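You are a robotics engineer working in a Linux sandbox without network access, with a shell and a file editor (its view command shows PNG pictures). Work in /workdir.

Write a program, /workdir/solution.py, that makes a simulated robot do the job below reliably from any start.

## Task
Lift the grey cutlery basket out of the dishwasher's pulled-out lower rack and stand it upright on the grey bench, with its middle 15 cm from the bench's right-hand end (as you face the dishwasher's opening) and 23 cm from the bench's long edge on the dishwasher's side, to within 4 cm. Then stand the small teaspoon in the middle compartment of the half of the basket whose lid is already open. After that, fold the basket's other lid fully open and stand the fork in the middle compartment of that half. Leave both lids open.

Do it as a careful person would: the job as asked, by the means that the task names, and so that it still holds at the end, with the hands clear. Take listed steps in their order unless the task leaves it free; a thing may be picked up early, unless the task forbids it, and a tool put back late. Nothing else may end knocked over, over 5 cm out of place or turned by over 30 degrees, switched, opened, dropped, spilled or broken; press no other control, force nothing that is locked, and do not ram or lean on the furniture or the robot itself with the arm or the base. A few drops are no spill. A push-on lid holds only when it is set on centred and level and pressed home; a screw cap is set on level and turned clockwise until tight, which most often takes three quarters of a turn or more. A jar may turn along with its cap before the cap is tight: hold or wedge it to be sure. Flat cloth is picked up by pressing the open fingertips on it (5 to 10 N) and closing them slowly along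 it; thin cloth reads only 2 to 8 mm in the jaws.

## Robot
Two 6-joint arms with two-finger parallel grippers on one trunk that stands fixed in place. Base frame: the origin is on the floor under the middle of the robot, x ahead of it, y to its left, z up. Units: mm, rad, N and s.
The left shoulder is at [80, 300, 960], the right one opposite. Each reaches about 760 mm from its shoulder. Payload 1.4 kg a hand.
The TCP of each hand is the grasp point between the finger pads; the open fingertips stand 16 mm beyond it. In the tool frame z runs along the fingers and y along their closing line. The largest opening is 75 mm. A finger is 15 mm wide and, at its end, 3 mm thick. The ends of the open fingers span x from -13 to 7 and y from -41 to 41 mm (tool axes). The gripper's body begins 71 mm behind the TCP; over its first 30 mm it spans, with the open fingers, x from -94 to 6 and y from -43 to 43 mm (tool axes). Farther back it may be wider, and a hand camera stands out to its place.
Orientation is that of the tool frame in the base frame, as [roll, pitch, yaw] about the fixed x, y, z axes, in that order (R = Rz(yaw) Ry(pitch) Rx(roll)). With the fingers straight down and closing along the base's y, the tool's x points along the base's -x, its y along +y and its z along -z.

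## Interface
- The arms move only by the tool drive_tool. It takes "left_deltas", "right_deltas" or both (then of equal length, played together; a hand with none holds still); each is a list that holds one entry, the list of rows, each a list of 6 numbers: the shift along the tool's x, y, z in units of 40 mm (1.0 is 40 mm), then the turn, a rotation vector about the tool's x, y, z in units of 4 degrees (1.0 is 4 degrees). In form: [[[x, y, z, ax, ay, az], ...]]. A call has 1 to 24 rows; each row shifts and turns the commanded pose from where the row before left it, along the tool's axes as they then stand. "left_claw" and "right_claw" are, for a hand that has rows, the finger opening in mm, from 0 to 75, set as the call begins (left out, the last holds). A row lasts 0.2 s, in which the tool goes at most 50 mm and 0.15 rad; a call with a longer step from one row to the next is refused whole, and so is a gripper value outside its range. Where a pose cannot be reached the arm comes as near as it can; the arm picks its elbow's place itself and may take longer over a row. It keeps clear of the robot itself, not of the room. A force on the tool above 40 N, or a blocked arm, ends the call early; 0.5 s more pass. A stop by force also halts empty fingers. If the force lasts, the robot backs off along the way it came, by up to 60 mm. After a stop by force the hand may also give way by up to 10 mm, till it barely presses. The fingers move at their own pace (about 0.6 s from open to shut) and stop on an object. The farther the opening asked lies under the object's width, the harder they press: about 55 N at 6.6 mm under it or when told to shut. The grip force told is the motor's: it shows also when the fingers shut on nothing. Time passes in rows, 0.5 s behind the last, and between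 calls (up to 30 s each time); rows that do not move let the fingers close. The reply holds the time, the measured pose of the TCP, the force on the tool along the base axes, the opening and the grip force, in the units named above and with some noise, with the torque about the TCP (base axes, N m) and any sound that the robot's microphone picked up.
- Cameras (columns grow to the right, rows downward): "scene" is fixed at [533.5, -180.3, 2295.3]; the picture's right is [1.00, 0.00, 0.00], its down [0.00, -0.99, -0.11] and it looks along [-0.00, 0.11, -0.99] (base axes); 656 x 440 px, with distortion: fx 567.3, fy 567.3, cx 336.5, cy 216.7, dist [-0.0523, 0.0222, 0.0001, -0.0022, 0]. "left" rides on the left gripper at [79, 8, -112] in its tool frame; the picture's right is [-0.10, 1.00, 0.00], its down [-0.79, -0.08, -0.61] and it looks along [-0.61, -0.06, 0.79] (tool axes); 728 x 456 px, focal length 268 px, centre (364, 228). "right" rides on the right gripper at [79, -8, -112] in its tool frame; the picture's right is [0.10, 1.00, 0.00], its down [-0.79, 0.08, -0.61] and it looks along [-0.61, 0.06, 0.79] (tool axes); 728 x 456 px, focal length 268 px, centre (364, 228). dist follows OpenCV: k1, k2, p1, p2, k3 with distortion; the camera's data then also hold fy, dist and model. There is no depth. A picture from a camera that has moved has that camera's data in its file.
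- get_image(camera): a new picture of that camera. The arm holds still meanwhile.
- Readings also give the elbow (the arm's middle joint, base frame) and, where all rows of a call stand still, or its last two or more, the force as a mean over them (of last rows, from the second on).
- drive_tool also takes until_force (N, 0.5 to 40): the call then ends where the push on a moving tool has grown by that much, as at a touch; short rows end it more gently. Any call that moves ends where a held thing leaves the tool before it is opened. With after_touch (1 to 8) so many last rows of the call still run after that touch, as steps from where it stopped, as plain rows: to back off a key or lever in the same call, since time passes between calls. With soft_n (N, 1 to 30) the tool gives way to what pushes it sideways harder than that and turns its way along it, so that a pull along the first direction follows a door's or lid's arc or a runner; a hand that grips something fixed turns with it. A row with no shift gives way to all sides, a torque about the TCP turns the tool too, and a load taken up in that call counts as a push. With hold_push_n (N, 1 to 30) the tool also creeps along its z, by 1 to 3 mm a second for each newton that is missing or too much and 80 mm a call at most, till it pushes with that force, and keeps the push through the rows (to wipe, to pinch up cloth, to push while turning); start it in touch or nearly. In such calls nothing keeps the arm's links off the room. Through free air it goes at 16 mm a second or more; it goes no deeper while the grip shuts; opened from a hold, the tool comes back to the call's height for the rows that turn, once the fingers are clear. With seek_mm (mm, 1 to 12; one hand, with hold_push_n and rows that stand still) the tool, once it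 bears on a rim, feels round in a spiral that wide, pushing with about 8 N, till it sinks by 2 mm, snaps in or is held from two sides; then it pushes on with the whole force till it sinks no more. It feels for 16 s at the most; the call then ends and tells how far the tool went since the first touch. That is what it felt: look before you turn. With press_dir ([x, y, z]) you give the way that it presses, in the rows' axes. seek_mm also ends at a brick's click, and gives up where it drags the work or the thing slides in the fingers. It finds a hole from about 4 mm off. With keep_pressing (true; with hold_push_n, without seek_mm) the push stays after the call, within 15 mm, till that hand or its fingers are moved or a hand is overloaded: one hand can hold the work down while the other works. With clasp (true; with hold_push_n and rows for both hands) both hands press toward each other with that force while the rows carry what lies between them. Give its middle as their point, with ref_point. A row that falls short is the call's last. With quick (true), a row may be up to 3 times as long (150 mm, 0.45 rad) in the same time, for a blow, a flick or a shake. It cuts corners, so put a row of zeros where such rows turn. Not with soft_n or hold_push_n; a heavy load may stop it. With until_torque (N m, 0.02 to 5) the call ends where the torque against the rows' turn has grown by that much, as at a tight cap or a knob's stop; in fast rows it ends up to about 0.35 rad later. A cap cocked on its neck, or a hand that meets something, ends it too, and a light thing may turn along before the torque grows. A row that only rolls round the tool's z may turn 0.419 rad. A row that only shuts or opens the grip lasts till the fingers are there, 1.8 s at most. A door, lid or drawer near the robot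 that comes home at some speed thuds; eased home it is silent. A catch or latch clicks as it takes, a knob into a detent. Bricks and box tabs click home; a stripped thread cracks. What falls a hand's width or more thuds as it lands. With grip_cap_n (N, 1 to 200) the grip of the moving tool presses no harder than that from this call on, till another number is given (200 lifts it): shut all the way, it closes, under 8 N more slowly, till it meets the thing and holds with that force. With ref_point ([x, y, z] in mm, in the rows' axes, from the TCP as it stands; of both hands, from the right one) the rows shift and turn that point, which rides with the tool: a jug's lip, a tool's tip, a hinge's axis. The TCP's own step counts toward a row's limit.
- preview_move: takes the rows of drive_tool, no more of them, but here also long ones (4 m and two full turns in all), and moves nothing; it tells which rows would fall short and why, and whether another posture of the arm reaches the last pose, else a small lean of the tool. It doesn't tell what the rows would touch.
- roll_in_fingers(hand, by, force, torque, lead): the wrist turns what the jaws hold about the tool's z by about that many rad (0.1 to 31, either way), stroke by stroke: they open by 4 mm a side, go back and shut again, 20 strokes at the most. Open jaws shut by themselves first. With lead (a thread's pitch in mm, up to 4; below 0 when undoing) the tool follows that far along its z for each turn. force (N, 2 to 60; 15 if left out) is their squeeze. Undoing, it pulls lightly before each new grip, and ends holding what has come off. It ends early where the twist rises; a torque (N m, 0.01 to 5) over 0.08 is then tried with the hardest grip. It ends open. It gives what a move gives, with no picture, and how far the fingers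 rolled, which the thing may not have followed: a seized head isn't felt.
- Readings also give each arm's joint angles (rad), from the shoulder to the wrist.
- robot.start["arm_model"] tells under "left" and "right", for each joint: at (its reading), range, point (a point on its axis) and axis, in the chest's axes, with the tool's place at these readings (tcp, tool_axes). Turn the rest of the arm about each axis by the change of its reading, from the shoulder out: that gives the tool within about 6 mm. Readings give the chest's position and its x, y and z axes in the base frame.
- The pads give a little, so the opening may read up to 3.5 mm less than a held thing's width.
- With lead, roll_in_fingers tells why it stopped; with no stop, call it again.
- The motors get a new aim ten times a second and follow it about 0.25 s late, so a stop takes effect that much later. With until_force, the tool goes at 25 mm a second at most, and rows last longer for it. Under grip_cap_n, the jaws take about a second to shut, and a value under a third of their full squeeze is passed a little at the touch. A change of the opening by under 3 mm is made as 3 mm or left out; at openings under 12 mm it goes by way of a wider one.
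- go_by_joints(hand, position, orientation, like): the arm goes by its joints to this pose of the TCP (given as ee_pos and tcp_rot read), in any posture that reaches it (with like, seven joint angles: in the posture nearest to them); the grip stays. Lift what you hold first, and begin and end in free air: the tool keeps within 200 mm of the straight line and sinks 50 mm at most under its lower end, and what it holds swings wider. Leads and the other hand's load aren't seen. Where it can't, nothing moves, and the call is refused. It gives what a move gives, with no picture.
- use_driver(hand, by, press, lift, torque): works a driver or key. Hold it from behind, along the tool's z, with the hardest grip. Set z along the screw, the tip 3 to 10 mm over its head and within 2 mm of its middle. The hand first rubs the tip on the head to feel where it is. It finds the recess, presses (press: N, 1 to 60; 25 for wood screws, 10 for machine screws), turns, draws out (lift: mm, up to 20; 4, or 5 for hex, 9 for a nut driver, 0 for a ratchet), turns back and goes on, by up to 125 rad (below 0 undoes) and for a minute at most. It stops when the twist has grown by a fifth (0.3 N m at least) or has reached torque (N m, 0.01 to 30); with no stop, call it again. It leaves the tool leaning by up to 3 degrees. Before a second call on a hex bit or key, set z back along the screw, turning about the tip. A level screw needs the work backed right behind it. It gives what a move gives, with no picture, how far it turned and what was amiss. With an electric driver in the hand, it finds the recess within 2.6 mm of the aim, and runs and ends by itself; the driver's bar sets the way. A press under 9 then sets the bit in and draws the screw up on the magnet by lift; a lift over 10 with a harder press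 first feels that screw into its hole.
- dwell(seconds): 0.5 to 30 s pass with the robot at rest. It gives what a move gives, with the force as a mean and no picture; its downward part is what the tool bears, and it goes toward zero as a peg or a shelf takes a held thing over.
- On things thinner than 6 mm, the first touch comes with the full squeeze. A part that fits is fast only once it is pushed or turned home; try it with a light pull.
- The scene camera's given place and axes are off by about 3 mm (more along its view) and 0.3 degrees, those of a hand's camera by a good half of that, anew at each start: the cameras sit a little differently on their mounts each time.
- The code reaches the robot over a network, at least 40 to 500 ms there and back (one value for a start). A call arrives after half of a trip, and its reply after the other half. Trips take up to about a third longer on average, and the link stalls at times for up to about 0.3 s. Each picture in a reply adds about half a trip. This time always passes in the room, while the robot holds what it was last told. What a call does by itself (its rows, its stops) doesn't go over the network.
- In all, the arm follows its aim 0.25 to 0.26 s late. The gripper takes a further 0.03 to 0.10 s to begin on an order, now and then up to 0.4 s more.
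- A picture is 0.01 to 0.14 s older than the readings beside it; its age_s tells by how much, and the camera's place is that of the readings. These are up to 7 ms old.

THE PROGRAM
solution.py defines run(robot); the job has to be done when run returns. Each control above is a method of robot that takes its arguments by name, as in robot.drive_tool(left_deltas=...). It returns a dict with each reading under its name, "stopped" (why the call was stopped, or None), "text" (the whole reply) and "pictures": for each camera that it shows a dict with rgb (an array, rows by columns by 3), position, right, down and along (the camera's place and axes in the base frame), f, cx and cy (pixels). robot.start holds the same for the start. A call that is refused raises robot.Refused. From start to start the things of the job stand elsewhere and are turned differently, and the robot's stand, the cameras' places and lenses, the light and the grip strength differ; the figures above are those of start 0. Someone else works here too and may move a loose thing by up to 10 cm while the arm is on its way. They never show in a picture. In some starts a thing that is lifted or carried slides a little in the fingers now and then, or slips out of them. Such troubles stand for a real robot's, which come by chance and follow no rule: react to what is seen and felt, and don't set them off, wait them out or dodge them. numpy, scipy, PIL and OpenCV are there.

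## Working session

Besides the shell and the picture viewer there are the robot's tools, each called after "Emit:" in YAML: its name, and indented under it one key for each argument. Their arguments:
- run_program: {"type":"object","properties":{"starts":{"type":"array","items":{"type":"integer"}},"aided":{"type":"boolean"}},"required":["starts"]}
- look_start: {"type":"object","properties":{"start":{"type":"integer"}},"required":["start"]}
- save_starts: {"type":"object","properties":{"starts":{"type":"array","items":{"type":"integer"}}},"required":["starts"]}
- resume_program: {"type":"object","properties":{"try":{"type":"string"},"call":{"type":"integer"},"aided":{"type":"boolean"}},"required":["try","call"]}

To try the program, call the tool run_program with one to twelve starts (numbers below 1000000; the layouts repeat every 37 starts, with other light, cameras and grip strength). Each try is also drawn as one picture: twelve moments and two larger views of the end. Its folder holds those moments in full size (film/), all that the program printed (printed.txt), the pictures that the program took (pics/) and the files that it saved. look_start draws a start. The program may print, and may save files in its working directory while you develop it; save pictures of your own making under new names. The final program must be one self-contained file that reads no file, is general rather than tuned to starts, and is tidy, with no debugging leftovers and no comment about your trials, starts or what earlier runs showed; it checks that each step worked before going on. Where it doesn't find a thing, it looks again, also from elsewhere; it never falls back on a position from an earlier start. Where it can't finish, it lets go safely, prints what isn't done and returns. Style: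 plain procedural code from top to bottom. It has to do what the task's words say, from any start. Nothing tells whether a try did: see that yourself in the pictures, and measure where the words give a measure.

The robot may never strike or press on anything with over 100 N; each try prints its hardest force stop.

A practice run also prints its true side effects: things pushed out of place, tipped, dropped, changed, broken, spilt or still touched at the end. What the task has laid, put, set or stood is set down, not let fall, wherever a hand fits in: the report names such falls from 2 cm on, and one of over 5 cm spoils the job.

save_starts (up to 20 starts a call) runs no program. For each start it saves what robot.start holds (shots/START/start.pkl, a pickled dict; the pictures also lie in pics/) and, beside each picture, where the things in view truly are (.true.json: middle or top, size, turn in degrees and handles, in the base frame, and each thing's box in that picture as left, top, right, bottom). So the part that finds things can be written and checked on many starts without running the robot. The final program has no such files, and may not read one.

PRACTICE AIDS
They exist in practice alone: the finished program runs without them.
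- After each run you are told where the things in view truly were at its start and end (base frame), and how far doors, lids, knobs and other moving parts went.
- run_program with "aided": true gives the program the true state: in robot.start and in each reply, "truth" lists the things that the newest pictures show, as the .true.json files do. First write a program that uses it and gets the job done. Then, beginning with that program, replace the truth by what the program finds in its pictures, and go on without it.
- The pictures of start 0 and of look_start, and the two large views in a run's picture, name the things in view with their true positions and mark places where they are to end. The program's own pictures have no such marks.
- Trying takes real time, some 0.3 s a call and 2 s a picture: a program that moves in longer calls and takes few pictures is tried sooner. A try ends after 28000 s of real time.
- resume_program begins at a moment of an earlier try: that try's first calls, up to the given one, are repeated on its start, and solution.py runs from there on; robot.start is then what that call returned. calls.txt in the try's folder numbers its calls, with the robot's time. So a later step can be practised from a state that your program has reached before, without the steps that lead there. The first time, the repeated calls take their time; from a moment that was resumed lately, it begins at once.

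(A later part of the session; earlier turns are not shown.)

```bash
cd /workdir && cat parts/30_planning* parts/40_motion*
```

```text
# ---------------------------------------------------------------- keeping clear of things

def box(pose, xs, ys, zs):
    spans = np.array([xs, ys, zs], float)
    return pose @ pose_of(spans.mean(1)), np.ptp(spans, axis=1) / 2


def supposing(changes, function, *args):
    """What the function would give if the room were so changed."""
    real = dict(WORLD)
    WORLD.update(changes)
    try:
        return function(*args)
    finally:
        WORLD.update(real)


def obstacles(hand, skip=()):
    """Boxes round all that this hand's arm must not meet, but for the named things."""
    base = np.eye(4)
    things = {'robot': [box(base, (-80, 162), (-432, 432), (793, 856)), box(base, (-40, 40), (-40, 40), (856, 2000))]
              + [box(base, (12, 108), (y - 48, y + 48), (856, 925)) for y in (-300, 300)]}
    for beside in set(SIDE) - {hand}:
        tool, shoulder, elbow, wrist = links(beside, read_joints(beside) + ARM[beside]['offset'])[:4]
        things['arm', beside] = [box(tool, (-100, 100), (-62, 62), (-240, 16))]
        for a, b in ((shoulder, elbow), (elbow, wrist)):
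            along = turn(2, heading(b - a)) @ turn(1, np.arccos(unit(b - a)[2]))
            things['arm', beside].append(box(pose_of(a, along), (-60, 60), (-45, 45), (-45, norm(b - a) + 45)))
    if 'bench' in WORLD:
        washer = WORLD['washer']
        things['bench'] = [box(WORLD['bench'], (0, 1700), (0, BENCH_WIDTH), (-100, 0))]
        things['washer'] = [box(washer, (-300, 300), (-500, 138), (BENCH_TOP, 790)), box(washer, (-275, 275), (-500, 110), (790, 835)),
                            box(washer, (-305, 305), (-1100, -478), (0, 1650)), box(washer, (-95, 95), (-15, 12), (950, 1032))]
        things['rack'] = [box(washer, (-260, 260), (-500, 8), (835, 980))]
    if 'basket' in WORLD:
        basket = WORLD['basket']
        things['basket'] = [box(basket, (-3, 3), (-113, 113), (0, 120)), box(basket, (-13, 13), (-113, 113), (120, 131))]
        things['bar'] = [box(basket, (-10, 10), (-45, 45), (205, 219))]
        for half in (1, -1):
            things['basket'] += [box(basket, (half * 76, half * 81), (-113, 113), (0, 128)),
                                 box(basket, (-81, 81), (half * 28, half * 113), (0, 90)),
                                 box(basket, (-81, 81), (half * 108, half * 113), (90, 128)),
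                                 box(basket, (-10, 10), (half * 100, half * 113), (128, 207))]
            things['bar'].append(box(basket, (-10, 10), (half * 45, half * 100), (196, 216)))
            lid = hinge(basket, half, WORLD['lids'][half])
            things['basket'] += [box(lid, (0, LID_WIDTH), (-99, 99), (-3, 3)), box(lid, (LID_WIDTH, TAB_END), (-20, 20), (-3, 3))]
    for name, pose in WORLD['lying'].items():
        things[name] = [box(pose, CUTLERY[name][[0, -1], 0], (-14, 14), (0, CUTLERY[name][:, 2].max()))]
    for name, half in WORLD['standing'].items():
        things[name] = [box(WORLD['basket'], (half * 10, half * 110), (-60, 60), (90, np.ptp(CUTLERY[name][:, 0])))]
    boxes = [one for name, group in things.items() if name not in skip for one in group]
    return inv(np.array([pose for pose, _ in boxes])), np.array([size for _, size in boxes])


def around_basket(hand, *more):
    return obstacles(hand, skip=('basket', 'bar', *WORLD['standing'], *more))


def hand_balls(claw):
    """Balls (x, y, z, radius) in the tool frame that stand for the hand; those of the fingertips come first."""
    fin = [(5, 14), (-8, 14), (5, 5), (-15, 5), (5, -5), (-25, -5), (5, -15), (-35, -15), (5, -25), (-20, -25), (-46, -25),
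           (5, -35), (-57, -35), (5, -45), (-30, -45), (-72, -45), (4, -55), (-20, -55), (-45, -55), (-70, -55), (-91, -55)]
    balls = [(x, side * (claw / 2 + 2 + face * 0.3 * (14 - z)), z, 2) for x, z in fin for side in (1, -1) for face in (0, 1)]
    balls += [(x, y, -73, 12) for x in (-6, -32, -58, -84) for y in (-34, -11, 11, 34)]
    balls += [(-44, 0, z, 31) for z in (-105, -135, -165)]
    return np.array(balls + [(x, 0, -112, 12) for x in (0, 20, 40, 60)] + [(87, 0, -114, 22)], float)


def balls_of(name):
    """Balls on the basket's walls and floor or along a piece's edge, in its own frame."""
    if name in CUTLERY:
        return np.array([(*point, 1.5) for point in outline_of(name)[0][::3]])
    ring = [(x, y) for x in (-76, 76) for y in (-108, -54, 0, 54, 108)] + [(x, y) for x in (-25, 25) for y in (-108, 108)]
    floor = [(x, y, 5, 5) for x in (-25, 25) for y in (-54, 0, 54)]
    return np.array([(x, y, z, 5) for x, y in ring for z in (5, 70, 123)] + floor, float)


def carried(name, grip):
    """A thing's balls as seen from the tool that grips it so."""
    balls = balls_of(name)
    return np.c_[apply(inv(grip), balls[:, :3]), balls[:, 3]]


def arm_balls(hand, q, claw, load):
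    """Centres and radii of balls round the hand, its load and the arm, for joint angles of shape (n, 6)."""
    tool, shoulder, elbow, wrist, knuckle, motor = links(hand, q)
    local = np.vstack([hand_balls(claw), load])
    centres = apply_each(tool, local[:, :3])
    limbs = [(knuckle + 70 * motor, 38), (wrist + 50 * motor, 35), (wrist, 42), (elbow, 55), ((shoulder + elbow) / 2, 40)]
    limbs += [(elbow + part * (wrist - elbow), 38) for part in (0.2, 0.4, 0.6, 0.8)]
    return np.concatenate([centres, np.stack([c for c, _ in limbs], 1)], 1), np.r_[local[:, 3], [r for _, r in limbs]]


def box_distance(boxes, points):
    """Signed distance from each point to the nearest box."""
    flat, nearest = points.reshape(-1, 3).T.astype(np.float32), np.inf
    for inverse, size in zip(*map(np.float32, boxes)):
        over = np.abs(inverse[:3, :3] @ flat + inverse[:3, 3:]) - size[:, None]
        nearest = np.minimum(nearest, np.sqrt(np.square(np.maximum(over, 0)).sum(0)) + np.minimum(over.max(0), 0))
    return nearest.reshape(points.shape[:-1])


def room_to_stand(name, poses):
    """The room round a thing in each of these poses on the bench, toward other things and toward the bench's edges."""
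    balls = balls_of(name)
    points = apply_each(poses, balls[:, :3])
    boxes = around_basket(None, 'bench') if name == 'basket' else obstacles(None, skip=('bench', name))
    return np.minimum(box_distance(boxes, points) - balls[:, 3], within_bench(points)).min(1)


def clearance(hand, q, boxes, claw, load=NO_LOAD, tips=True):
    """The room that the arm has at each set of joint angles, toward the boxes and toward its own links."""
    centres, radii = arm_balls(hand, q + ARM[hand]['offset'], claw, load)
    gaps = (box_distance(boxes, centres) - radii)[:, 0 if tips else 16:].min(1)
    shoulder, elbow, wrist = links(hand, q + ARM[hand]['offset'])[1:4]
    outlying = np.r_[0, len(hand_balls(claw)) - 1 + np.arange(len(load) + 1)]
    for a, b in ((shoulder - [0, 0, 60], elbow), (elbow, wrist)):
        offset, limb = centres[:, outlying] - a[:, None], (b - a)[:, None]
        part = np.clip((offset * limb).sum(2) / np.square(limb).sum(2), 0, 1)[..., None]
        gaps = np.minimum(gaps, (norm(offset - part * limb, axis=2) - radii[outlying] - 35).min(1))
    outward = np.sum((links(hand, q)[4] - shoulder) * turn(2, SIDE[hand] * q[:, 0])[:, :, 0], 1)
    return np.minimum(gaps, outward - 10)


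def joint_room(q):
    """How far the nearest joint is from its limit, or the elbow from being straight."""
    return np.nan_to_num(np.minimum(np.minimum(q - JOINT_LOW, JOINT_HIGH - q).min(-1), q[..., 2] - 0.42), nan=-1)


def ease(hand, poses, boxes, claw, load=NO_LOAD, tips=True):
    """A mark in mm for each of n ways through k tool poses, shape (n, k, 4, 4); above zero it can be done."""
    q = joints_to_reach(hand, poses)
    spare_reach = np.nan_to_num(516 * (1 - np.cos(q[..., 2] / 2 - 0.12)))
    marks = np.minimum(200 * (joint_room(q) - 1.5 * DEG), 1.3 * spare_reach - 3).min(1)
    able = marks > -5
    if able.any():
        gaps = clearance(hand, q[able].reshape(-1, 6), boxes, claw, load, tips)
        marks[able] = np.minimum(marks[able], gaps.reshape(able.sum(), -1).min(1))
    return marks


def whim(count):
    """Random additions to marks, which grow with each setback so that a choice that failed is not made for ever."""
    return np.random.default_rng(WORLD['setbacks']).normal(size=count) * min(2 * WORLD['setbacks'], 6)


def joint_way(start, end, step):
    """Joint angles from start to end, the end included, so close that the tool moves by about step between them."""
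    count = int(np.abs(end - start) @ [400, 350, 300, 200, 150, 60] / step) + 1
    return np.linspace(start, end, count + 1)[1:]


def route(hand, start, goal):
    """Sets of joint angles that lead to the goal through free air, or None."""
    boxes, claw, load = obstacles(hand), ARM[hand]['claw'], ARM[hand]['load']
    ends, widening = np.array([start, goal]), 50 / (1 + WORLD['setbacks'] / 2)
    end_gaps = clearance(hand, ends, boxes, claw, load)

    def free(a, b):
        q = joint_way(a, b, 25)
        needed = np.minimum(30, (end_gaps - 3 + widening * norm(q[:, None] - ends, axis=2)).min(1))
        return all((clearance(hand, q[k::4], boxes, claw, load) > needed[k::4]).all() for k in range(min(4, len(q))))

    def straightened(way):
        if len(way) < 3:
            return way[1:]
        skip = next(k for k in range(len(way) - 1, 0, -1) if k == 1 or free(way[0], way[k]))
        return [way[skip]] + straightened(way[skip:])

    if free(start, goal):
        return [goal]
    random, trees = np.random.default_rng(WORLD['setbacks']), ([[start]], [[goal]])
    for k in range(800):
        own, opposite = trees[k % 2], trees[1 - k % 2]
        way = own[-1 if random.random() < 0.5 else random.integers(len(own))]
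        vias = np.clip(way[-1] + random.normal(size=(16, 6)) * random.uniform(0.05, 0.35), JOINT_LOW + 3 * DEG, JOINT_HIGH - 3 * DEG)
        worth = np.minimum(clearance(hand, vias, boxes, claw, load), 70) - 30 * norm(vias - opposite[0][0], axis=1)
        via = vias[np.argmax(worth - 1000 * (joint_room(vias) < 0))]
        if free(way[-1], via):
            own.append(way + [via])
            for onward in (opposite[0], min(opposite, key=lambda other_way: norm(other_way[-1] - via))):
                if free(via, onward[-1]):
                    return straightened((own[-1] + onward[::-1])[::1 - 2 * (k % 2)])
    return None
# ---------------------------------------------------------------- moving

def read_pose(hand):
    return pose_of(NOW[hand + '_ee_pos'], Rotation.from_euler('xyz', NOW[hand + '_tcp_rot']).as_matrix())


def read_joints(hand):
    q = joints_for(hand, read_pose(hand))
    return q if np.isfinite(q).all() else np.delete(NOW[hand + '_joint angles'], 2)


def true_tool(hand, q):
    return tool_at(hand, q + ARM[hand]['offset'])


def joints_to_reach(hand, poses):
    return joints_for(hand, poses) - ARM[hand]['offset']


def tool_now(hand):
    return true_tool(hand, read_joints(hand))


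def tool_aimed(hand):
    return true_tool(hand, ARM[hand]['aim'])


def rest_where_it_is(hand):
    ARM[hand].update(sent=read_pose(hand), aim=read_joints(hand), bias=np.zeros(6), lean=np.zeros(6))


def drive(hand, way, claw=None, **options):
    """Plays sets of joint angles as rows, with allowances for sag and friction."""
    arm = ARM[hand]
    if claw is not None:
        arm['claw'], options[hand + '_claw'] = claw, float(claw)
    rows = []
    for q in way:
        arm['lean'] = np.where(np.abs(q - arm['aim']) > 0.001, np.sign(q - arm['aim']), arm['lean'])
        command = np.clip(q + arm['bias'] + FRICTION * arm['lean'], JOINT_LOW + 0.002, JOINT_HIGH - 0.002)
        for pose in between(arm['sent'], tool_at(hand, command), 45, 0.14):
            move = inv(arm['sent']) @ pose
            rows.append(np.r_[move[:3, 3] / 40, spin_vector(move[:3, :3]) / (4 * DEG)].tolist())
            arm['sent'] = pose
        arm['aim'] = q
    for first in range(0, len(rows), 24):
        NOW.update(WORLD['robot'].drive_tool(**{hand + '_deltas': [rows[first:first + 24]]}, **options))
        if NOW['stopped'] or 'out of reach' in NOW['text']:
            rest_where_it_is(hand)
            arm['trail'] += list(way[:norm(way - arm['aim'], axis=1).argmin()])
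            raise Setback('the %s arm was stopped: %s' % (hand, NOW['stopped'] or 'out of reach'))
    arm['trail'] += list(way)


def apart(first, second, lever):
    """How far two poses differ; a turn counts as much as it moves the lever's end."""
    miss = inv(first) @ second
    return max(norm(miss[:3, 3]), lever * norm(spin_vector(miss[:3, :3])))


def settle(hand, within):
    """Leads the soft arm on till its readings are at the aim, unless it presses on something."""
    arm = ARM[hand]
    for _ in range(4):
        if apart(tool_aimed(hand), tool_now(hand), 100) < within or norm(NOW[hand + '_force']) > 22:
            return
        error = arm['aim'] - read_joints(hand)
        arm['lean'] = np.where(np.abs(error) > 0.0015, np.sign(error), arm['lean'])
        arm['bias'] = np.clip(arm['bias'] + 0.9 * error, -0.1, 0.1)
        drive(hand, [arm['aim']])


def glide(hand, poses, step=25.0, within=2.0, claw=None):
    """Moves the tool in straight lines through the poses."""
    stops = [tool_aimed(hand)] + list(np.reshape(poses, (-1, 4, 4)))
    way = joints_to_reach(hand, np.concatenate([between(a, b, step) for a, b in zip(stops, stops[1:])]))
    if not np.isfinite(way).all() or (way < JOINT_LOW - 0.03).any() or (way > JOINT_HIGH + 0.03).any():
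        raise Setback('the %s arm cannot follow the line' % hand)
    drive(hand, way, claw)
    if within:
        settle(hand, within)


def travel(hand, goal, within=3.0, claw=None):
    """Goes through free air to a tool pose or to a set of joint angles."""
    goal = goal if np.ndim(goal) == 1 else joints_to_reach(hand, goal)
    vias = route(hand, ARM[hand]['aim'], goal) if np.isfinite(goal).all() else None
    if vias is None:
        raise Setback('the %s arm finds no free way' % hand)
    stops = [ARM[hand]['aim']] + vias
    if not ARM[hand]['holds']:
        ARM[hand]['trail'] = stops[:1]
    drive(hand, np.concatenate([joint_way(a, b, 55) for a, b in zip(stops, stops[1:])]), claw)
    if apart(ARM[hand]['sent'], read_pose(hand), 400) > 18:
        rest_where_it_is(hand)
        raise Setback('the %s arm has not come where it was sent' % hand)
    if within:
        settle(hand, within)


def set_claw(hand, claw, **options):
    drive(hand, [ARM[hand]['aim']] * 3, claw, **options)
    return NOW[hand + '_opening']


def park(hand):
    parked = PARKED - [WORLD['aside'], 0, 0, 0, 0, 0]
    if np.abs(ARM[hand]['aim'] - parked).max() > 0.02:
        travel(hand, parked, within=None)
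        ARM[hand]['trail'] = []


def lag(hand):
    """How far the tool stays above its aim."""
    return tool_now(hand)[2, 3] - tool_aimed(hand)[2, 3]


def sink_to_touch(hand, most, expected=np.inf, firmly=5.0):
    """Lowers the hand till it no longer follows its aim and a push from below is felt.

    At first, and well above the height at which the tool is expected to stop, it may be only friction that holds it.
    """
    likely, force = min(tool_now(hand)[2, 3] - 4, expected + 7), NOW[hand + '_force'][2]
    for _ in range(int(most / 4)):
        before = lag(hand)
        glide(hand, shifted(tool_aimed(hand), [0, 0, -4]), within=None)
        felt = tool_now(hand)[2, 3] < likely and NOW[hand + '_force'][2] > 2.6
        if lag(hand) > (min(max(firmly, before + 2.6), 3 * firmly + 1) if felt else 18) or NOW[hand + '_force'][2] > force + 15:
            return
    raise Setback('the %s hand meets nothing below it' % hand)


def check_grip(hand, name):
    least, most = (8, 26) if name == 'basket' else (EMPTY, 18)
    if not least < NOW[hand + '_opening'] < most:
        raise Setback('the %s hand does not hold the %s: it is %.1f mm open' % (hand, name, NOW[hand + '_opening']))


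def note_hold(hand, name, grip):
    """Notes what the hand holds, and how: grip is the tool's pose in the thing's frame."""
    ARM[hand].update(holds=name, grip=grip, load=carried(name, grip))


def take_hold(hand, name, grip):
    set_claw(hand, 0)
    check_grip(hand, name)
    note_hold(hand, name, grip)
    ARM[hand].update(approach=ARM[hand]['trail'], trail=[ARM[hand]['aim']])


def let_go(hand, claw):
    """Stops pressing, then opens the hand."""
    ARM[hand].update(aim=read_joints(hand), lean=np.zeros(6))
    drive(hand, [ARM[hand]['aim']] * 2)
    ARM[hand].update(holds=None, load=NO_LOAD, trail=[])
    set_claw(hand, claw)


def held_pose(hand):
    return tool_now(hand) @ inv(ARM[hand]['grip'])


def retrace(hand, keep):
    """Takes the arm back along its trail, of which so many places are kept."""
    trail = ARM[hand]['trail']
    if keep < len(trail):
        drive(hand, trail[keep - 1:][::-1])
        ARM[hand]['trail'] = trail[:keep]


def come_free(hand):
    """Puts back what the hand still holds, and draws the hand back till it has room."""
    arm, stopped = ARM[hand], NOW.get('stopped')
    if arm['holds'] and set_claw(hand, 0) > EMPTY:
        heights = tool_at(hand, np.array(arm['trail']))[:, 2, 3]
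        retrace(hand, np.argmax(heights >= min(heights[0] + 35, heights.max())) + 1)
        sink_to_touch(hand, 90, heights[0])
        let_go(hand, 45)
        arm['trail'] = arm['approach']
    arm.update(holds=None, load=NO_LOAD)
    if arm['trail']:
        trail = np.array(arm['trail'] + [arm['aim']])
        gaps = clearance(hand, trail, obstacles(hand), max(arm['claw'], 28))
        if gaps[-1] < 10 and arm['claw'] < 28:
            set_claw(hand, 28)
        away = norm(tool_at(hand, trail)[:, :3, 3] - read_pose(hand)[:3, 3], axis=1) >= 30 * bool(stopped)
        roomy = np.flatnonzero(away & (gaps > 25))
        retrace(hand, roomy[-1] + 1 if len(roomy) else gaps.argmax() + 1)
    arm['trail'] = []


def other(hand):
    return 'left' if hand == 'right' else 'right'
```

```bash
cd /workdir && cat parts/45_looking* parts/50_basket* 
```

```text
# ---------------------------------------------------------------- looking

def calibrate(hand):
    """Fits the offsets of the arm's joints to all that its camera has seen of the room's edges."""
    arm = ARM[hand]
    q, seen, weight = (np.array(column) for column in zip(*arm['sightings']))

    def misfit(offset):
        twist = spin_vector(seen @ tool_at(hand, q + offset)[:, :3, :3].transpose(0, 2, 1))
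        stray = tool_at(hand, AT_WORK + offset)[:3, 3] - tool_at(hand, AT_WORK)[:3, 3]
        return np.r_[(weight @ twist[..., None]).ravel(), offset / OFFSET_SPREAD, stray / 6]
    arm['offset'] = least_squares(misfit, arm['offset'], loss='soft_l1', f_scale=1.5).x


def look(hand):
    """A picture from the hand's camera; it also improves the arm's calibration, unless the arm is loaded."""
    arm = ARM[hand]
    cam = camera_of(WORLD['robot'].get_image(camera=hand), hand)
    read = cam['pose'] @ inv(arm['mount'])
    q = joints_for(hand, read)
    hide_hand(cam, read, NOW[hand + '_opening'])
    cam['pose'] = true_tool(hand, q) @ arm['mount']
    if not len(arm['load']):
        twist, doubt = camera_twist(cam, room_yaws())
        weight = inv(np.linalg.cholesky(doubt + np.eye(3) * (0.25 * DEG) ** 2))
        arm['sightings'].append((q, spin(twist) @ true_tool(hand, q)[:3, :3], weight))
        calibrate(hand)
    cam['pose'] = true_tool(hand, q) @ arm['mount']
    return cam


def room_yaws():
    return [heading(WORLD[name][:, 0]) for name in ('washer', 'bench')]


def look_from(hand, eye, points, near):
    """Takes a picture of the points from about the given place, in a posture not far from the near one."""
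    mount, random, count = ARM[hand]['mount'], np.random.default_rng(len(ARM[hand]['sightings'])), 6000
    eyes = eye + random.normal(size=(count, 3)) * random.uniform(10, 90, (count, 1))
    way = unit(points.mean(0) - eyes)
    rot = pointing(heading(way.T), -np.arcsin(way[:, 2]), random.uniform(-np.pi, np.pi, count)) @ turn(1, random.uniform(0.1, 0.4, count))
    poses = pose_of(eyes - rot @ mount[:3, 3], rot)
    x, y, z = np.moveaxis((points - eyes[:, None]) @ rot @ mount[:3, :3], -1, 0)
    outside = np.maximum(np.maximum(np.abs(x / z) - 1.1, np.abs(y / z + 0.47) - 0.3), 0).max(1)
    q = joints_to_reach(hand, poses)
    cost = norm(eyes - eye, axis=1) / 50 + norm(q - near, axis=1) + 50 * outside + 100 * (joint_room(q) < 4 * DEG)
    likely = np.argsort(cost)[:500]
    room = ease(hand, poses[likely, None], obstacles(hand), ARM[hand]['claw'], ARM[hand]['load'])
    if room.max() < 15:
        raise Setback('the %s arm finds no place to look from' % hand)
    travel(hand, poses[likely[np.argmin(cost[likely] + np.maximum(35 - room, 0) / 6 + 100 * (room < 15))]], within=None)
    return look(hand)


def scene_picture():
    cam = camera_of(WORLD['robot'].get_image(camera='scene'), 'scene')
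    cam['pose'] = WORLD.setdefault('scene camera', cam['pose'])
    return cam


def look_from_above():
    """A picture from the scene camera, with both arms out of the way."""
    for hand in SIDE:
        park(hand)
    return scene_picture()


def survey():
    """Finds the dishwasher, the bench and the basket, and squares the scene camera with them."""
    for _ in range(3):
        cam = look_from_above()
        for squared in (False, True):
            found = find_dishwasher(cam)
            bench = find_bench(cam, found[0]) if found else None
            if bench is None:
                break
            WORLD.update(washer=found[0], basket=found[1], bench=bench)
            if squared:
                return
            cam['pose'][:3, :3] = spin(camera_twist(cam, room_yaws())[0]) @ cam['pose'][:3, :3]
    raise Setback('the dishwasher, the basket or the bench is not in sight')


def spot_basket(cam):
    """Takes the basket's place from the scene camera's picture; tells whether it showed it."""
    bars = [(abs(length - 226), middle, yaw) for foot in (BENCH_TOP, RACK_FLOOR) for middle, yaw, length in teal_bars(cam, foot + BAR_MIDDLE)
            if floor_under(middle) == foot]
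    for misfit, middle, yaw in sorted(bars, key=lambda bar: bar[0]):
        across = yaw + np.pi / 2 * np.sign(turn(2, yaw)[:, 1] @ WORLD['basket'][:3, 0])
        basket = fit_basket(cam, upright(middle - [0, 0, BAR_MIDDLE], across), [10, 10, 1, 0.01, 0.01, 0.1])
        if misfit < 25 and basket is not None:
            WORLD['basket'] = upright(basket[:3, 3], heading(basket[:, 0]))
            return True
    return False


def floor_under(place):
    """The height at which a basket would stand at the place; None over the dishwasher's door."""
    x, y, _ = apply(inv(WORLD['washer']), place)
    return BENCH_TOP if abs(x) > 300 or y > 138 else RACK_FLOOR if y < -40 else None


def find_basket():
    """Finds the basket from above, in the rack or on the bench; if it does not show, the arms are parked differently."""
    for _ in range(4):
        if spot_basket(look_from_above()):
            return
        WORLD['aside'] = 65 * DEG - WORLD['aside']
    raise Setback('the basket is not to be seen standing anywhere')


def note_basket(cam):
    """Takes the basket's pose from a hand's picture; tells whether it showed the basket about where it should be."""
    found = fit_basket(cam, WORLD['basket'], [14, 14, 10, 0.004, 0.004, 0.02])
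    print('basket seen', None if found is None else (found - WORLD['basket'])[:3, 3], np.array(getattr(fit_basket, 'info', [0])[:3]) * [100, 100, 1])  #D
    if found is None or norm((found - WORLD['basket'])[:2, 3]) > 35:
        return False
    WORLD['basket'] = found
    return True


def handle_in_view(hand, poses):
    """Whether the hand's camera has most of the basket's handle broadside before it from each of the tool poses."""
    bar = np.array([(0, y, BAR_MIDDLE - BAR_BOW * (y / POST) ** 2) for y in range(-100, 101, 20)])
    basket = inv(poses @ ARM[hand]['mount']) @ WORLD['basket']
    points = apply_each(basket, bar)
    x, y, z = np.moveaxis(points, -1, 0)
    broadside = np.abs(np.sum(unit(points[:, 5]) * basket[:, :3, 1], 1)) < 0.7
    return broadside & (((np.abs(x) < 1.25 * z) & (-0.78 * z < y) & (y < -0.05 * z)).sum(1) >= 8)


def confirm_basket(cam):
    """Like note_basket; where the basket is not in its place, sees from above where it is, and gives the step up."""
    if not note_basket(cam):
        spot_basket(scene_picture())
        raise Setback('the %s hand does not see the basket where it was' % cam['name'])


def measure_basket(hand, pose, half=None):
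    """Measures the basket from the side of one half, with the camera of a hand that is bound for the pose; gives the picture."""
    half = half or np.sign(apply(inv(WORLD['basket']), links(hand, AT_WORK)[1])[0])
    corners = [(x, y, z) for x, z in ((0, 215), (half * 75, 128)) for y in (-115, 115)]
    eye = np.array([(200, 0, 300), (240, 50, 260), (180, -50, 370)])[WORLD['setbacks'] % 3] * [half, 1, 1]
    cam = look_from(hand, apply(WORLD['basket'], eye), apply(WORLD['basket'], corners), joints_to_reach(hand, pose))
    confirm_basket(cam)
    return cam


def measure_lid(hand, pose, half):
    """Like measure_basket; notes and gives the angle of that half's lid."""
    cam = measure_basket(hand, pose, half)
    angle, fit = lid_angle(cam, WORLD['basket'], half)
    print('lid', half, angle / DEG, fit)  #D
    if fit < 0.3:
        raise Setback('the lid is not to be seen clearly')
    WORLD['lids'][half] = min(angle, LID_OPEN)
    return angle


def find_piece(name):
    """Looks for the piece on the bench, first from above, then from nearby with a hand's camera; tells whether it is there."""
    def leads(finds):
        return [pose[:3, 3] for merit, kind, pose in sorted(finds, key=lambda find: -find[0] - 0.2 * (find[1] == name)) if merit > 0.11]

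    places, tried = leads(find_cutlery(look_from_above(), np.array([330, 0]), 520, 0.1))[:3], []
    places += list(apply(WORLD['bench'], [(x, y, 0) for y in (450, 620, 260, 80) for x in (90, 320)]))
    while places and len(tried) < 14:
        place = places.pop(0)
        if any(norm(place - before) < 40 for before in tried):
            continue
        tried.append(place)
        hand = 'left' if place[1] > -60 else 'right'
        park(other(hand))
        square = place + np.array([(-90, 0, 0), (90, 0, 0), (0, -90, 0), (0, 90, 0)])
        try:
            finds = find_cutlery(look_from(hand, place + [0, 0, 300], square, AT_WORK), place, 200, 6)
        except Setback:
            continue
        seen = {kind: pose for merit, kind, pose in finds[::-1] if merit > 0.26}
        WORLD['lying'].update({kind: pose for kind, pose in seen.items() if kind not in WORLD['standing']})
        print('find', name, place, [(kind, round(merit, 2), pose[:2, 3].round()) for merit, kind, pose in finds if merit > 0.08])  #D
        if name in seen:
            return True
        places = leads([find for find in finds if find[0] <= 0.26])[:1] + places
    return False
# ---------------------------------------------------------------- the basket

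def basket_goal():
    return apply(WORLD['bench'], [150, 230, 0])


def bar_grips():
    """Tool poses in the basket's frame that pinch the bar from above and below, coming over the shut lid."""
    skew, roll = combinations(np.arange(-60, 61, 5) * DEG, [np.pi / 2, -np.pi / 2])
    grips = backed(pose_of([0, 0, BAR_MIDDLE], pointing(np.pi + skew, 0, roll)), 7)
    balls = hand_balls(45)[16:]
    gaps = box_distance(obstacles(None, skip=('bar',)), apply_each(WORLD['basket'] @ grips, balls[:, :3])) - balls[:, 3]
    if gaps.min(1).max() < 3:
        raise Setback('the handle of the basket cannot be reached')
    return grips[gaps.min(1) >= 3]


def top_grips():
    """Tool poses in the basket's frame that pinch the sides of the bar from above, beside the lids' tabs."""
    y, slope, roll = combinations([-35, 35], np.arange(50, 131, 10) * DEG, [0, np.pi])
    return pose_of(np.c_[0 * y, y, 203 + 0 * y], pointing(np.pi / 2, slope, roll)) @ pose_of(-FINGERTIP)


def top_marks(stands):
    """Marks for holding the basket from above, by stand, hand and grip."""
    poses = (stands[:, None] @ top_grips()).reshape(-1, 4, 4)
    ways = np.stack([poses, backed(poses, 50)], 1)
    marks = np.stack([ease(hand, ways, around_basket(hand), 50).reshape(len(stands), -1) for hand in SIDE], 1)
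    return np.minimum(marks, 30) - 15 * np.abs(top_grips()[:, 1, 2])


def leaning(stands, lean):
    return stands @ pose_of([0, 0, 0], turn(1, -lean))


def hold_marks(stands, grips, leans=LEANS):
    """Marks for holding the basket where it stands, by stand, hand, grip and how far it leans away from the hand."""
    poses = leaning(stands[:, None, None], leans) @ grips[:, None]
    ways = np.stack([shifted(backed(poses, 45), np.outer(leans, [0, 0, -120])), poses, shifted(poses, [0, 0, 170])], 3).reshape(-1, 3, 4, 4)
    marks = np.stack([ease(hand, ways, around_basket(hand), 45).reshape(len(stands), len(grips), -1) for hand in SIDE], 1)
    return np.minimum(marks, 30) - 6 * np.abs(grips[:, None, 1, 2]) - 60 * leans


def stands_at_goal():
    """For each way the basket may face, its roomiest pose at the goal, and that room."""
    yaws = heading(WORLD['washer'][:, 0]) + np.arange(0, 360, 10) * DEG
    yaw, dx, dy = combinations(yaws, np.arange(-30, 31, 4), np.arange(-30, 31, 4))
    stands = upright(basket_goal() + np.c_[dx, dy, 0 * dx], yaw)
    room = np.minimum(room_to_stand('basket', stands), 1.2 * (36 - np.hypot(dx, dy))).reshape(len(yaws), -1)
    return stands.reshape(len(yaws), -1, 4, 4)[range(len(yaws)), room.argmax(1)], room.max(1)


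def prospects(stand):
    """A mark for how well the rest of the job can be done with the basket standing so."""
    shut, opened = {'basket': stand}, {'basket': stand, 'lids': BOTH_OPEN}
    standing = [max(supposing(opened, plan_standing, hand, name, end_grips(name)[0])[0] for hand in SIDE) for name in CUTLERY]
    return min(supposing(shut, plan_lid, 1)[0], 2.5 * min(standing))


def plan_stand():
    """The basket's pose at the goal that leaves the most room for setting it down and for the rest of the job."""
    grips = bar_grips()
    stands, room = stands_at_goal()
    here, there = hold_marks(WORLD['basket'][None], grips, LEANS[:1]), hold_marks(stands, grips)
    worth = np.minimum(room, np.maximum(np.minimum(here, there).max((1, 2, 3)), 0) + 10)
    judged = []
    while worth.argmax() not in judged:
        judged.append(worth.argmax())
        worth[judged[-1]] = min(worth.max(), prospects(stands[judged[-1]]))
    print('stand', stands[worth.argmax()][:3, 3], heading(stands[worth.argmax()][:, 0]) / DEG, 'worth', worth.max(), room[worth.argmax()], len(judged))  #D
    return stands[worth.argmax()]


def level_way(hand, start, stand, grip):
    """Tool poses that carry the basket level from the start to above the stand on the roomiest of many bows, or None."""
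    ways = bows(start, shifted(stand @ grip, [0, 0, start[2, 3] - BENCH_TOP - BAR_MIDDLE]), 400, [105, 105, 45, 0.6])
    marks = ease(hand, ways[:, ::-3], around_basket(hand), 14, carried('basket', shifted(grip, [0, 0, SAG])))
    return ways[np.argmax(np.minimum(marks, 35) - np.linspace(0, 8, len(ways)))] if marks.max() > 4 else None


def plan_carry():
    """The hand, the grip and the basket's pose for setting it down: at its stand, or where it can be taken on from above."""
    grips, direct = bar_grips(), WORLD['stand'][None]
    here = hold_marks(WORLD['basket'][None], grips, LEANS[:1])
    x, y, yaw = combinations(np.arange(100, 520, 40), np.arange(130, 620, 40), np.arange(0, 360, 20) * DEG)
    others = WORLD['bench'] @ upright(np.c_[x, y, 0 * x], yaw)
    others = others[supposing({'lying': {}}, room_to_stand, 'basket', others) > 20]
    onward = np.minimum(top_marks(others), top_marks(direct)).max((1, 2))
    for stands, most in ((direct, np.array([30])), (others, onward)):
        marks = np.minimum(np.minimum(here, hold_marks(stands, grips)), most[:, None, None, None])
        cost = np.array([apart(stand, WORLD['stand'], 150) / 10 for stand in stands]) + 15 * (room_to_stand('basket', stands) < 20)
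        worth = marks - cost[:, None, None, None] - 1000 * (marks < 0)
        for place in zip(*np.unravel_index(np.argsort(-worth, axis=None)[:12], marks.shape)):
            hand, grip, stand = list(SIDE)[place[1]], grips[place[2]], leaning(stands[place[0]], LEANS[place[3]])
            if marks[place] > 0 and level_way(hand, shifted(WORLD['basket'] @ grip, [0, 0, LIFT]), stand, grip) is not None:
                print('carry', hand, grip[:3, 2] * 57, grip[2, 1], LEANS[place[3]] / DEG, stand[:3, 3], heading(stand[:, 0]) / DEG, marks[place])  #D
                return hand, grip, stand
    raise Setback('there is no way to bring the basket to its place')


def take_basket(hand, grip):
    """Grips the basket by its handle and lifts it."""
    if measure_lid(hand, WORLD['basket'] @ grip, 1) > LID_OPEN / 2:
        raise Setback('a lid stands in the way of the handle')
    viewpoint = WORLD['basket'] @ grip @ pose_of([55, 0, -80])
    if ease(hand, viewpoint[None, None], obstacles(hand), 75)[0] > 15:
        travel(hand, viewpoint, claw=75)
        confirm_basket(look(hand))
    travel(hand, backed(WORLD['basket'] @ grip, 45), claw=45)
    glide(hand, backed(WORLD['basket'] @ grip, 25), within=1.5)
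    glide(hand, WORLD['basket'] @ grip, step=10, within=1.5)
    take_hold(hand, 'basket', grip)
    glide(hand, shifted(tool_aimed(hand), [0, 0, LIFT]), step=12, within=None)
    show(hand, 'lifted')  #D
    check_grip(hand, 'basket')


def sight_held_basket(hand):
    """Sees from above where the basket hangs, and notes that as the hand's grip on it."""
    check_grip(hand, 'basket')
    held = held_pose(hand)
    seen = fit_basket(scene_picture(), held, [15, 15, 2, 0.01, 0.01, 0.1])
    if seen is not None:
        miss = (seen - held)[:3] @ [0, 0, BAR_MIDDLE, 1] * [1, 1, 0]
        print('held miss', miss, (heading(seen[:, 0]) - heading(held[:, 0])) / DEG)  #D
        twist = turn(2, heading(seen[:, 0]) - heading(held[:, 0]))
        note_hold(hand, 'basket', inv(pose_of(held[:3, 3] + miss, twist @ held[:3, :3])) @ tool_now(hand))


def set_basket_down(hand, stand):
    """Carries the basket to the stand, lowers it there and draws the hand back."""
    way = level_way(hand, tool_aimed(hand), stand, ARM[hand]['grip'])
    if way is None:
        raise Setback('there is no room to carry the basket')
    glide(hand, way, step=20, within=None)
    for height in (205, 190, 130, 75, 30):
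        sag = lag(hand)
        glide(hand, shifted(stand @ ARM[hand]['grip'], [0, 0, height - sag]), step=15, within=None)
        show(hand, 'foot miss %s' % (held_pose(hand) - stand)[:3, 3])  #D
        if lag(hand) > max(sag, 0) + 12:
            raise Setback('the basket meets something on its way down')
        if height in (205, 130):
            sight_held_basket(hand)
    sink_to_touch(hand, 100, firmly=1.5)
    show(hand, 'touch')  #D
    if held_pose(hand)[2, 3] > BENCH_TOP + 35:
        raise Setback('the basket rests on something other than the bench')
    WORLD['basket'] = upright(stand[:3, 3], heading(stand[:, 0]))
    glide(hand, shifted(tool_aimed(hand), (WORLD['basket'] - stand)[:3] @ [81, 0, BAR_MIDDLE, 1]), step=4, within=None)
    show(hand, 'righted')  #D
    let_go(hand, 36)
    show(hand, 'let go')  #D
    glide(hand, backed(tool_aimed(hand), 45), step=12, within=None)


def plan_shift():
    """The hand, the top grip and the basket's poses for bringing it low over the bench to its stand, or part of the way."""
    spread = min(apart(WORLD['basket'], WORLD['stand'], 150) / 200, 1) * np.array([70, 70, 0, 0.4])
    ways, plans = bows(WORLD['basket'], WORLD['stand'], 500, spread), []
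    room = room_to_stand('basket', shifted(ways, [0, 0, HOP]).reshape(-1, 4, 4)).reshape(len(ways), -1)
    roomy = np.minimum(room, 20).mean(1) + np.minimum(room.min(1), 20) - np.linspace(0, 6, len(ways))
    for k in np.argsort(-roomy)[:8]:
        so_far = np.minimum.accumulate(top_marks(np.concatenate([[WORLD['basket']], ways[k]])))[1:]
        marks = np.minimum(so_far, 100 * (room_to_stand('basket', ways[k])[:, None, None] + 3))
        worth = marks + whim(marks.shape) + roomy[k] + 25 * np.arange(len(marks))[:, None, None] - 2000 * (marks < 0)
        last, side, grip = np.unravel_index(worth.argmax(), worth.shape)
        plans.append((worth.max(), marks[last, side, grip], list(SIDE)[side], top_grips()[grip], ways[k, :last + 1]))
    _, mark, hand, grip, way = max(plans, key=lambda plan: plan[0])
    print('shift', len(way), len(ways[0]), mark, hand, apply(grip, FINGERTIP), grip[:3, 2], 'room', room.min(1).max())  #D
    if mark < 0:
        raise Setback('there is no way to bring the basket to its place')
    return hand, grip, way


def shift_basket():
    """Takes the basket by its handle from above and brings it toward its stand."""
    hand, grip, way = plan_shift()
    from_above = WORLD['basket']
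    measure_basket(hand, backed(from_above @ grip, 45))
    way = shifted(way, (WORLD['basket'] - from_above)[:3, 3])
    travel(hand, backed(WORLD['basket'] @ grip, 50), claw=50)
    glide(hand, backed(WORLD['basket'] @ grip, 28), step=12, within=1.5)
    glide(hand, WORLD['basket'] @ grip, step=8, within=None)
    show(hand, 'at bar')  #D
    if lag(hand) > 7:
        raise Setback('the %s hand does not come round the handle' % hand)
    take_hold(hand, 'basket', grip)
    show(hand, 'holds')  #D
    glide(hand, shifted(tool_aimed(hand), [0, 0, HOP]), step=8)
    show(hand, 'hop')  #D
    for part in np.array_split(shifted(way, [0, 0, HOP]), 1 + len(way) // 6):
        glide(hand, part @ grip, step=12, within=None)
        show(hand, 'carried')  #D
        if apart(tool_aimed(hand), tool_now(hand), 100) > 20:
            raise Setback('the basket meets something on its way')
        settle(hand, 3)
    check_grip(hand, 'basket')
    glide(hand, shifted(way[-1] @ grip, [0, 0, 15]), step=8, within=None)
    sink_to_touch(hand, 60, firmly=1.5)
    show(hand, 'touch')  #D
    WORLD['basket'] = way[-1]
    let_go(hand, 45)
    glide(hand, backed(tool_aimed(hand), 50), step=12, within=None)


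def place_basket():
    """Sees to it that the basket stands at its goal."""
    for _ in range(5):
        find_basket()
        print('basket off by', (WORLD['basket'][:3, 3] - basket_goal()))  #D
        if WORLD['basket'][2, 3] > BENCH_TOP + 40:
            WORLD['stand'] = supposing({'lying': {}}, plan_stand)
            hand, grip, stand = plan_carry()
            for name in list(WORLD['lying']):
                make_room(name, upright(stand[:3, 3], heading(stand[:, 0])))
            take_basket(hand, grip)
            set_basket_down(hand, stand)
        elif apart(WORLD['basket'], WORLD['stand'], 110) > 15 + 5 * WORLD['setbacks'] or norm((WORLD['basket'][:3, 3] - basket_goal())[:2]) > 35:
            shift_basket()
        else:
            return
    raise Setback('the basket does not stand at its place')
```

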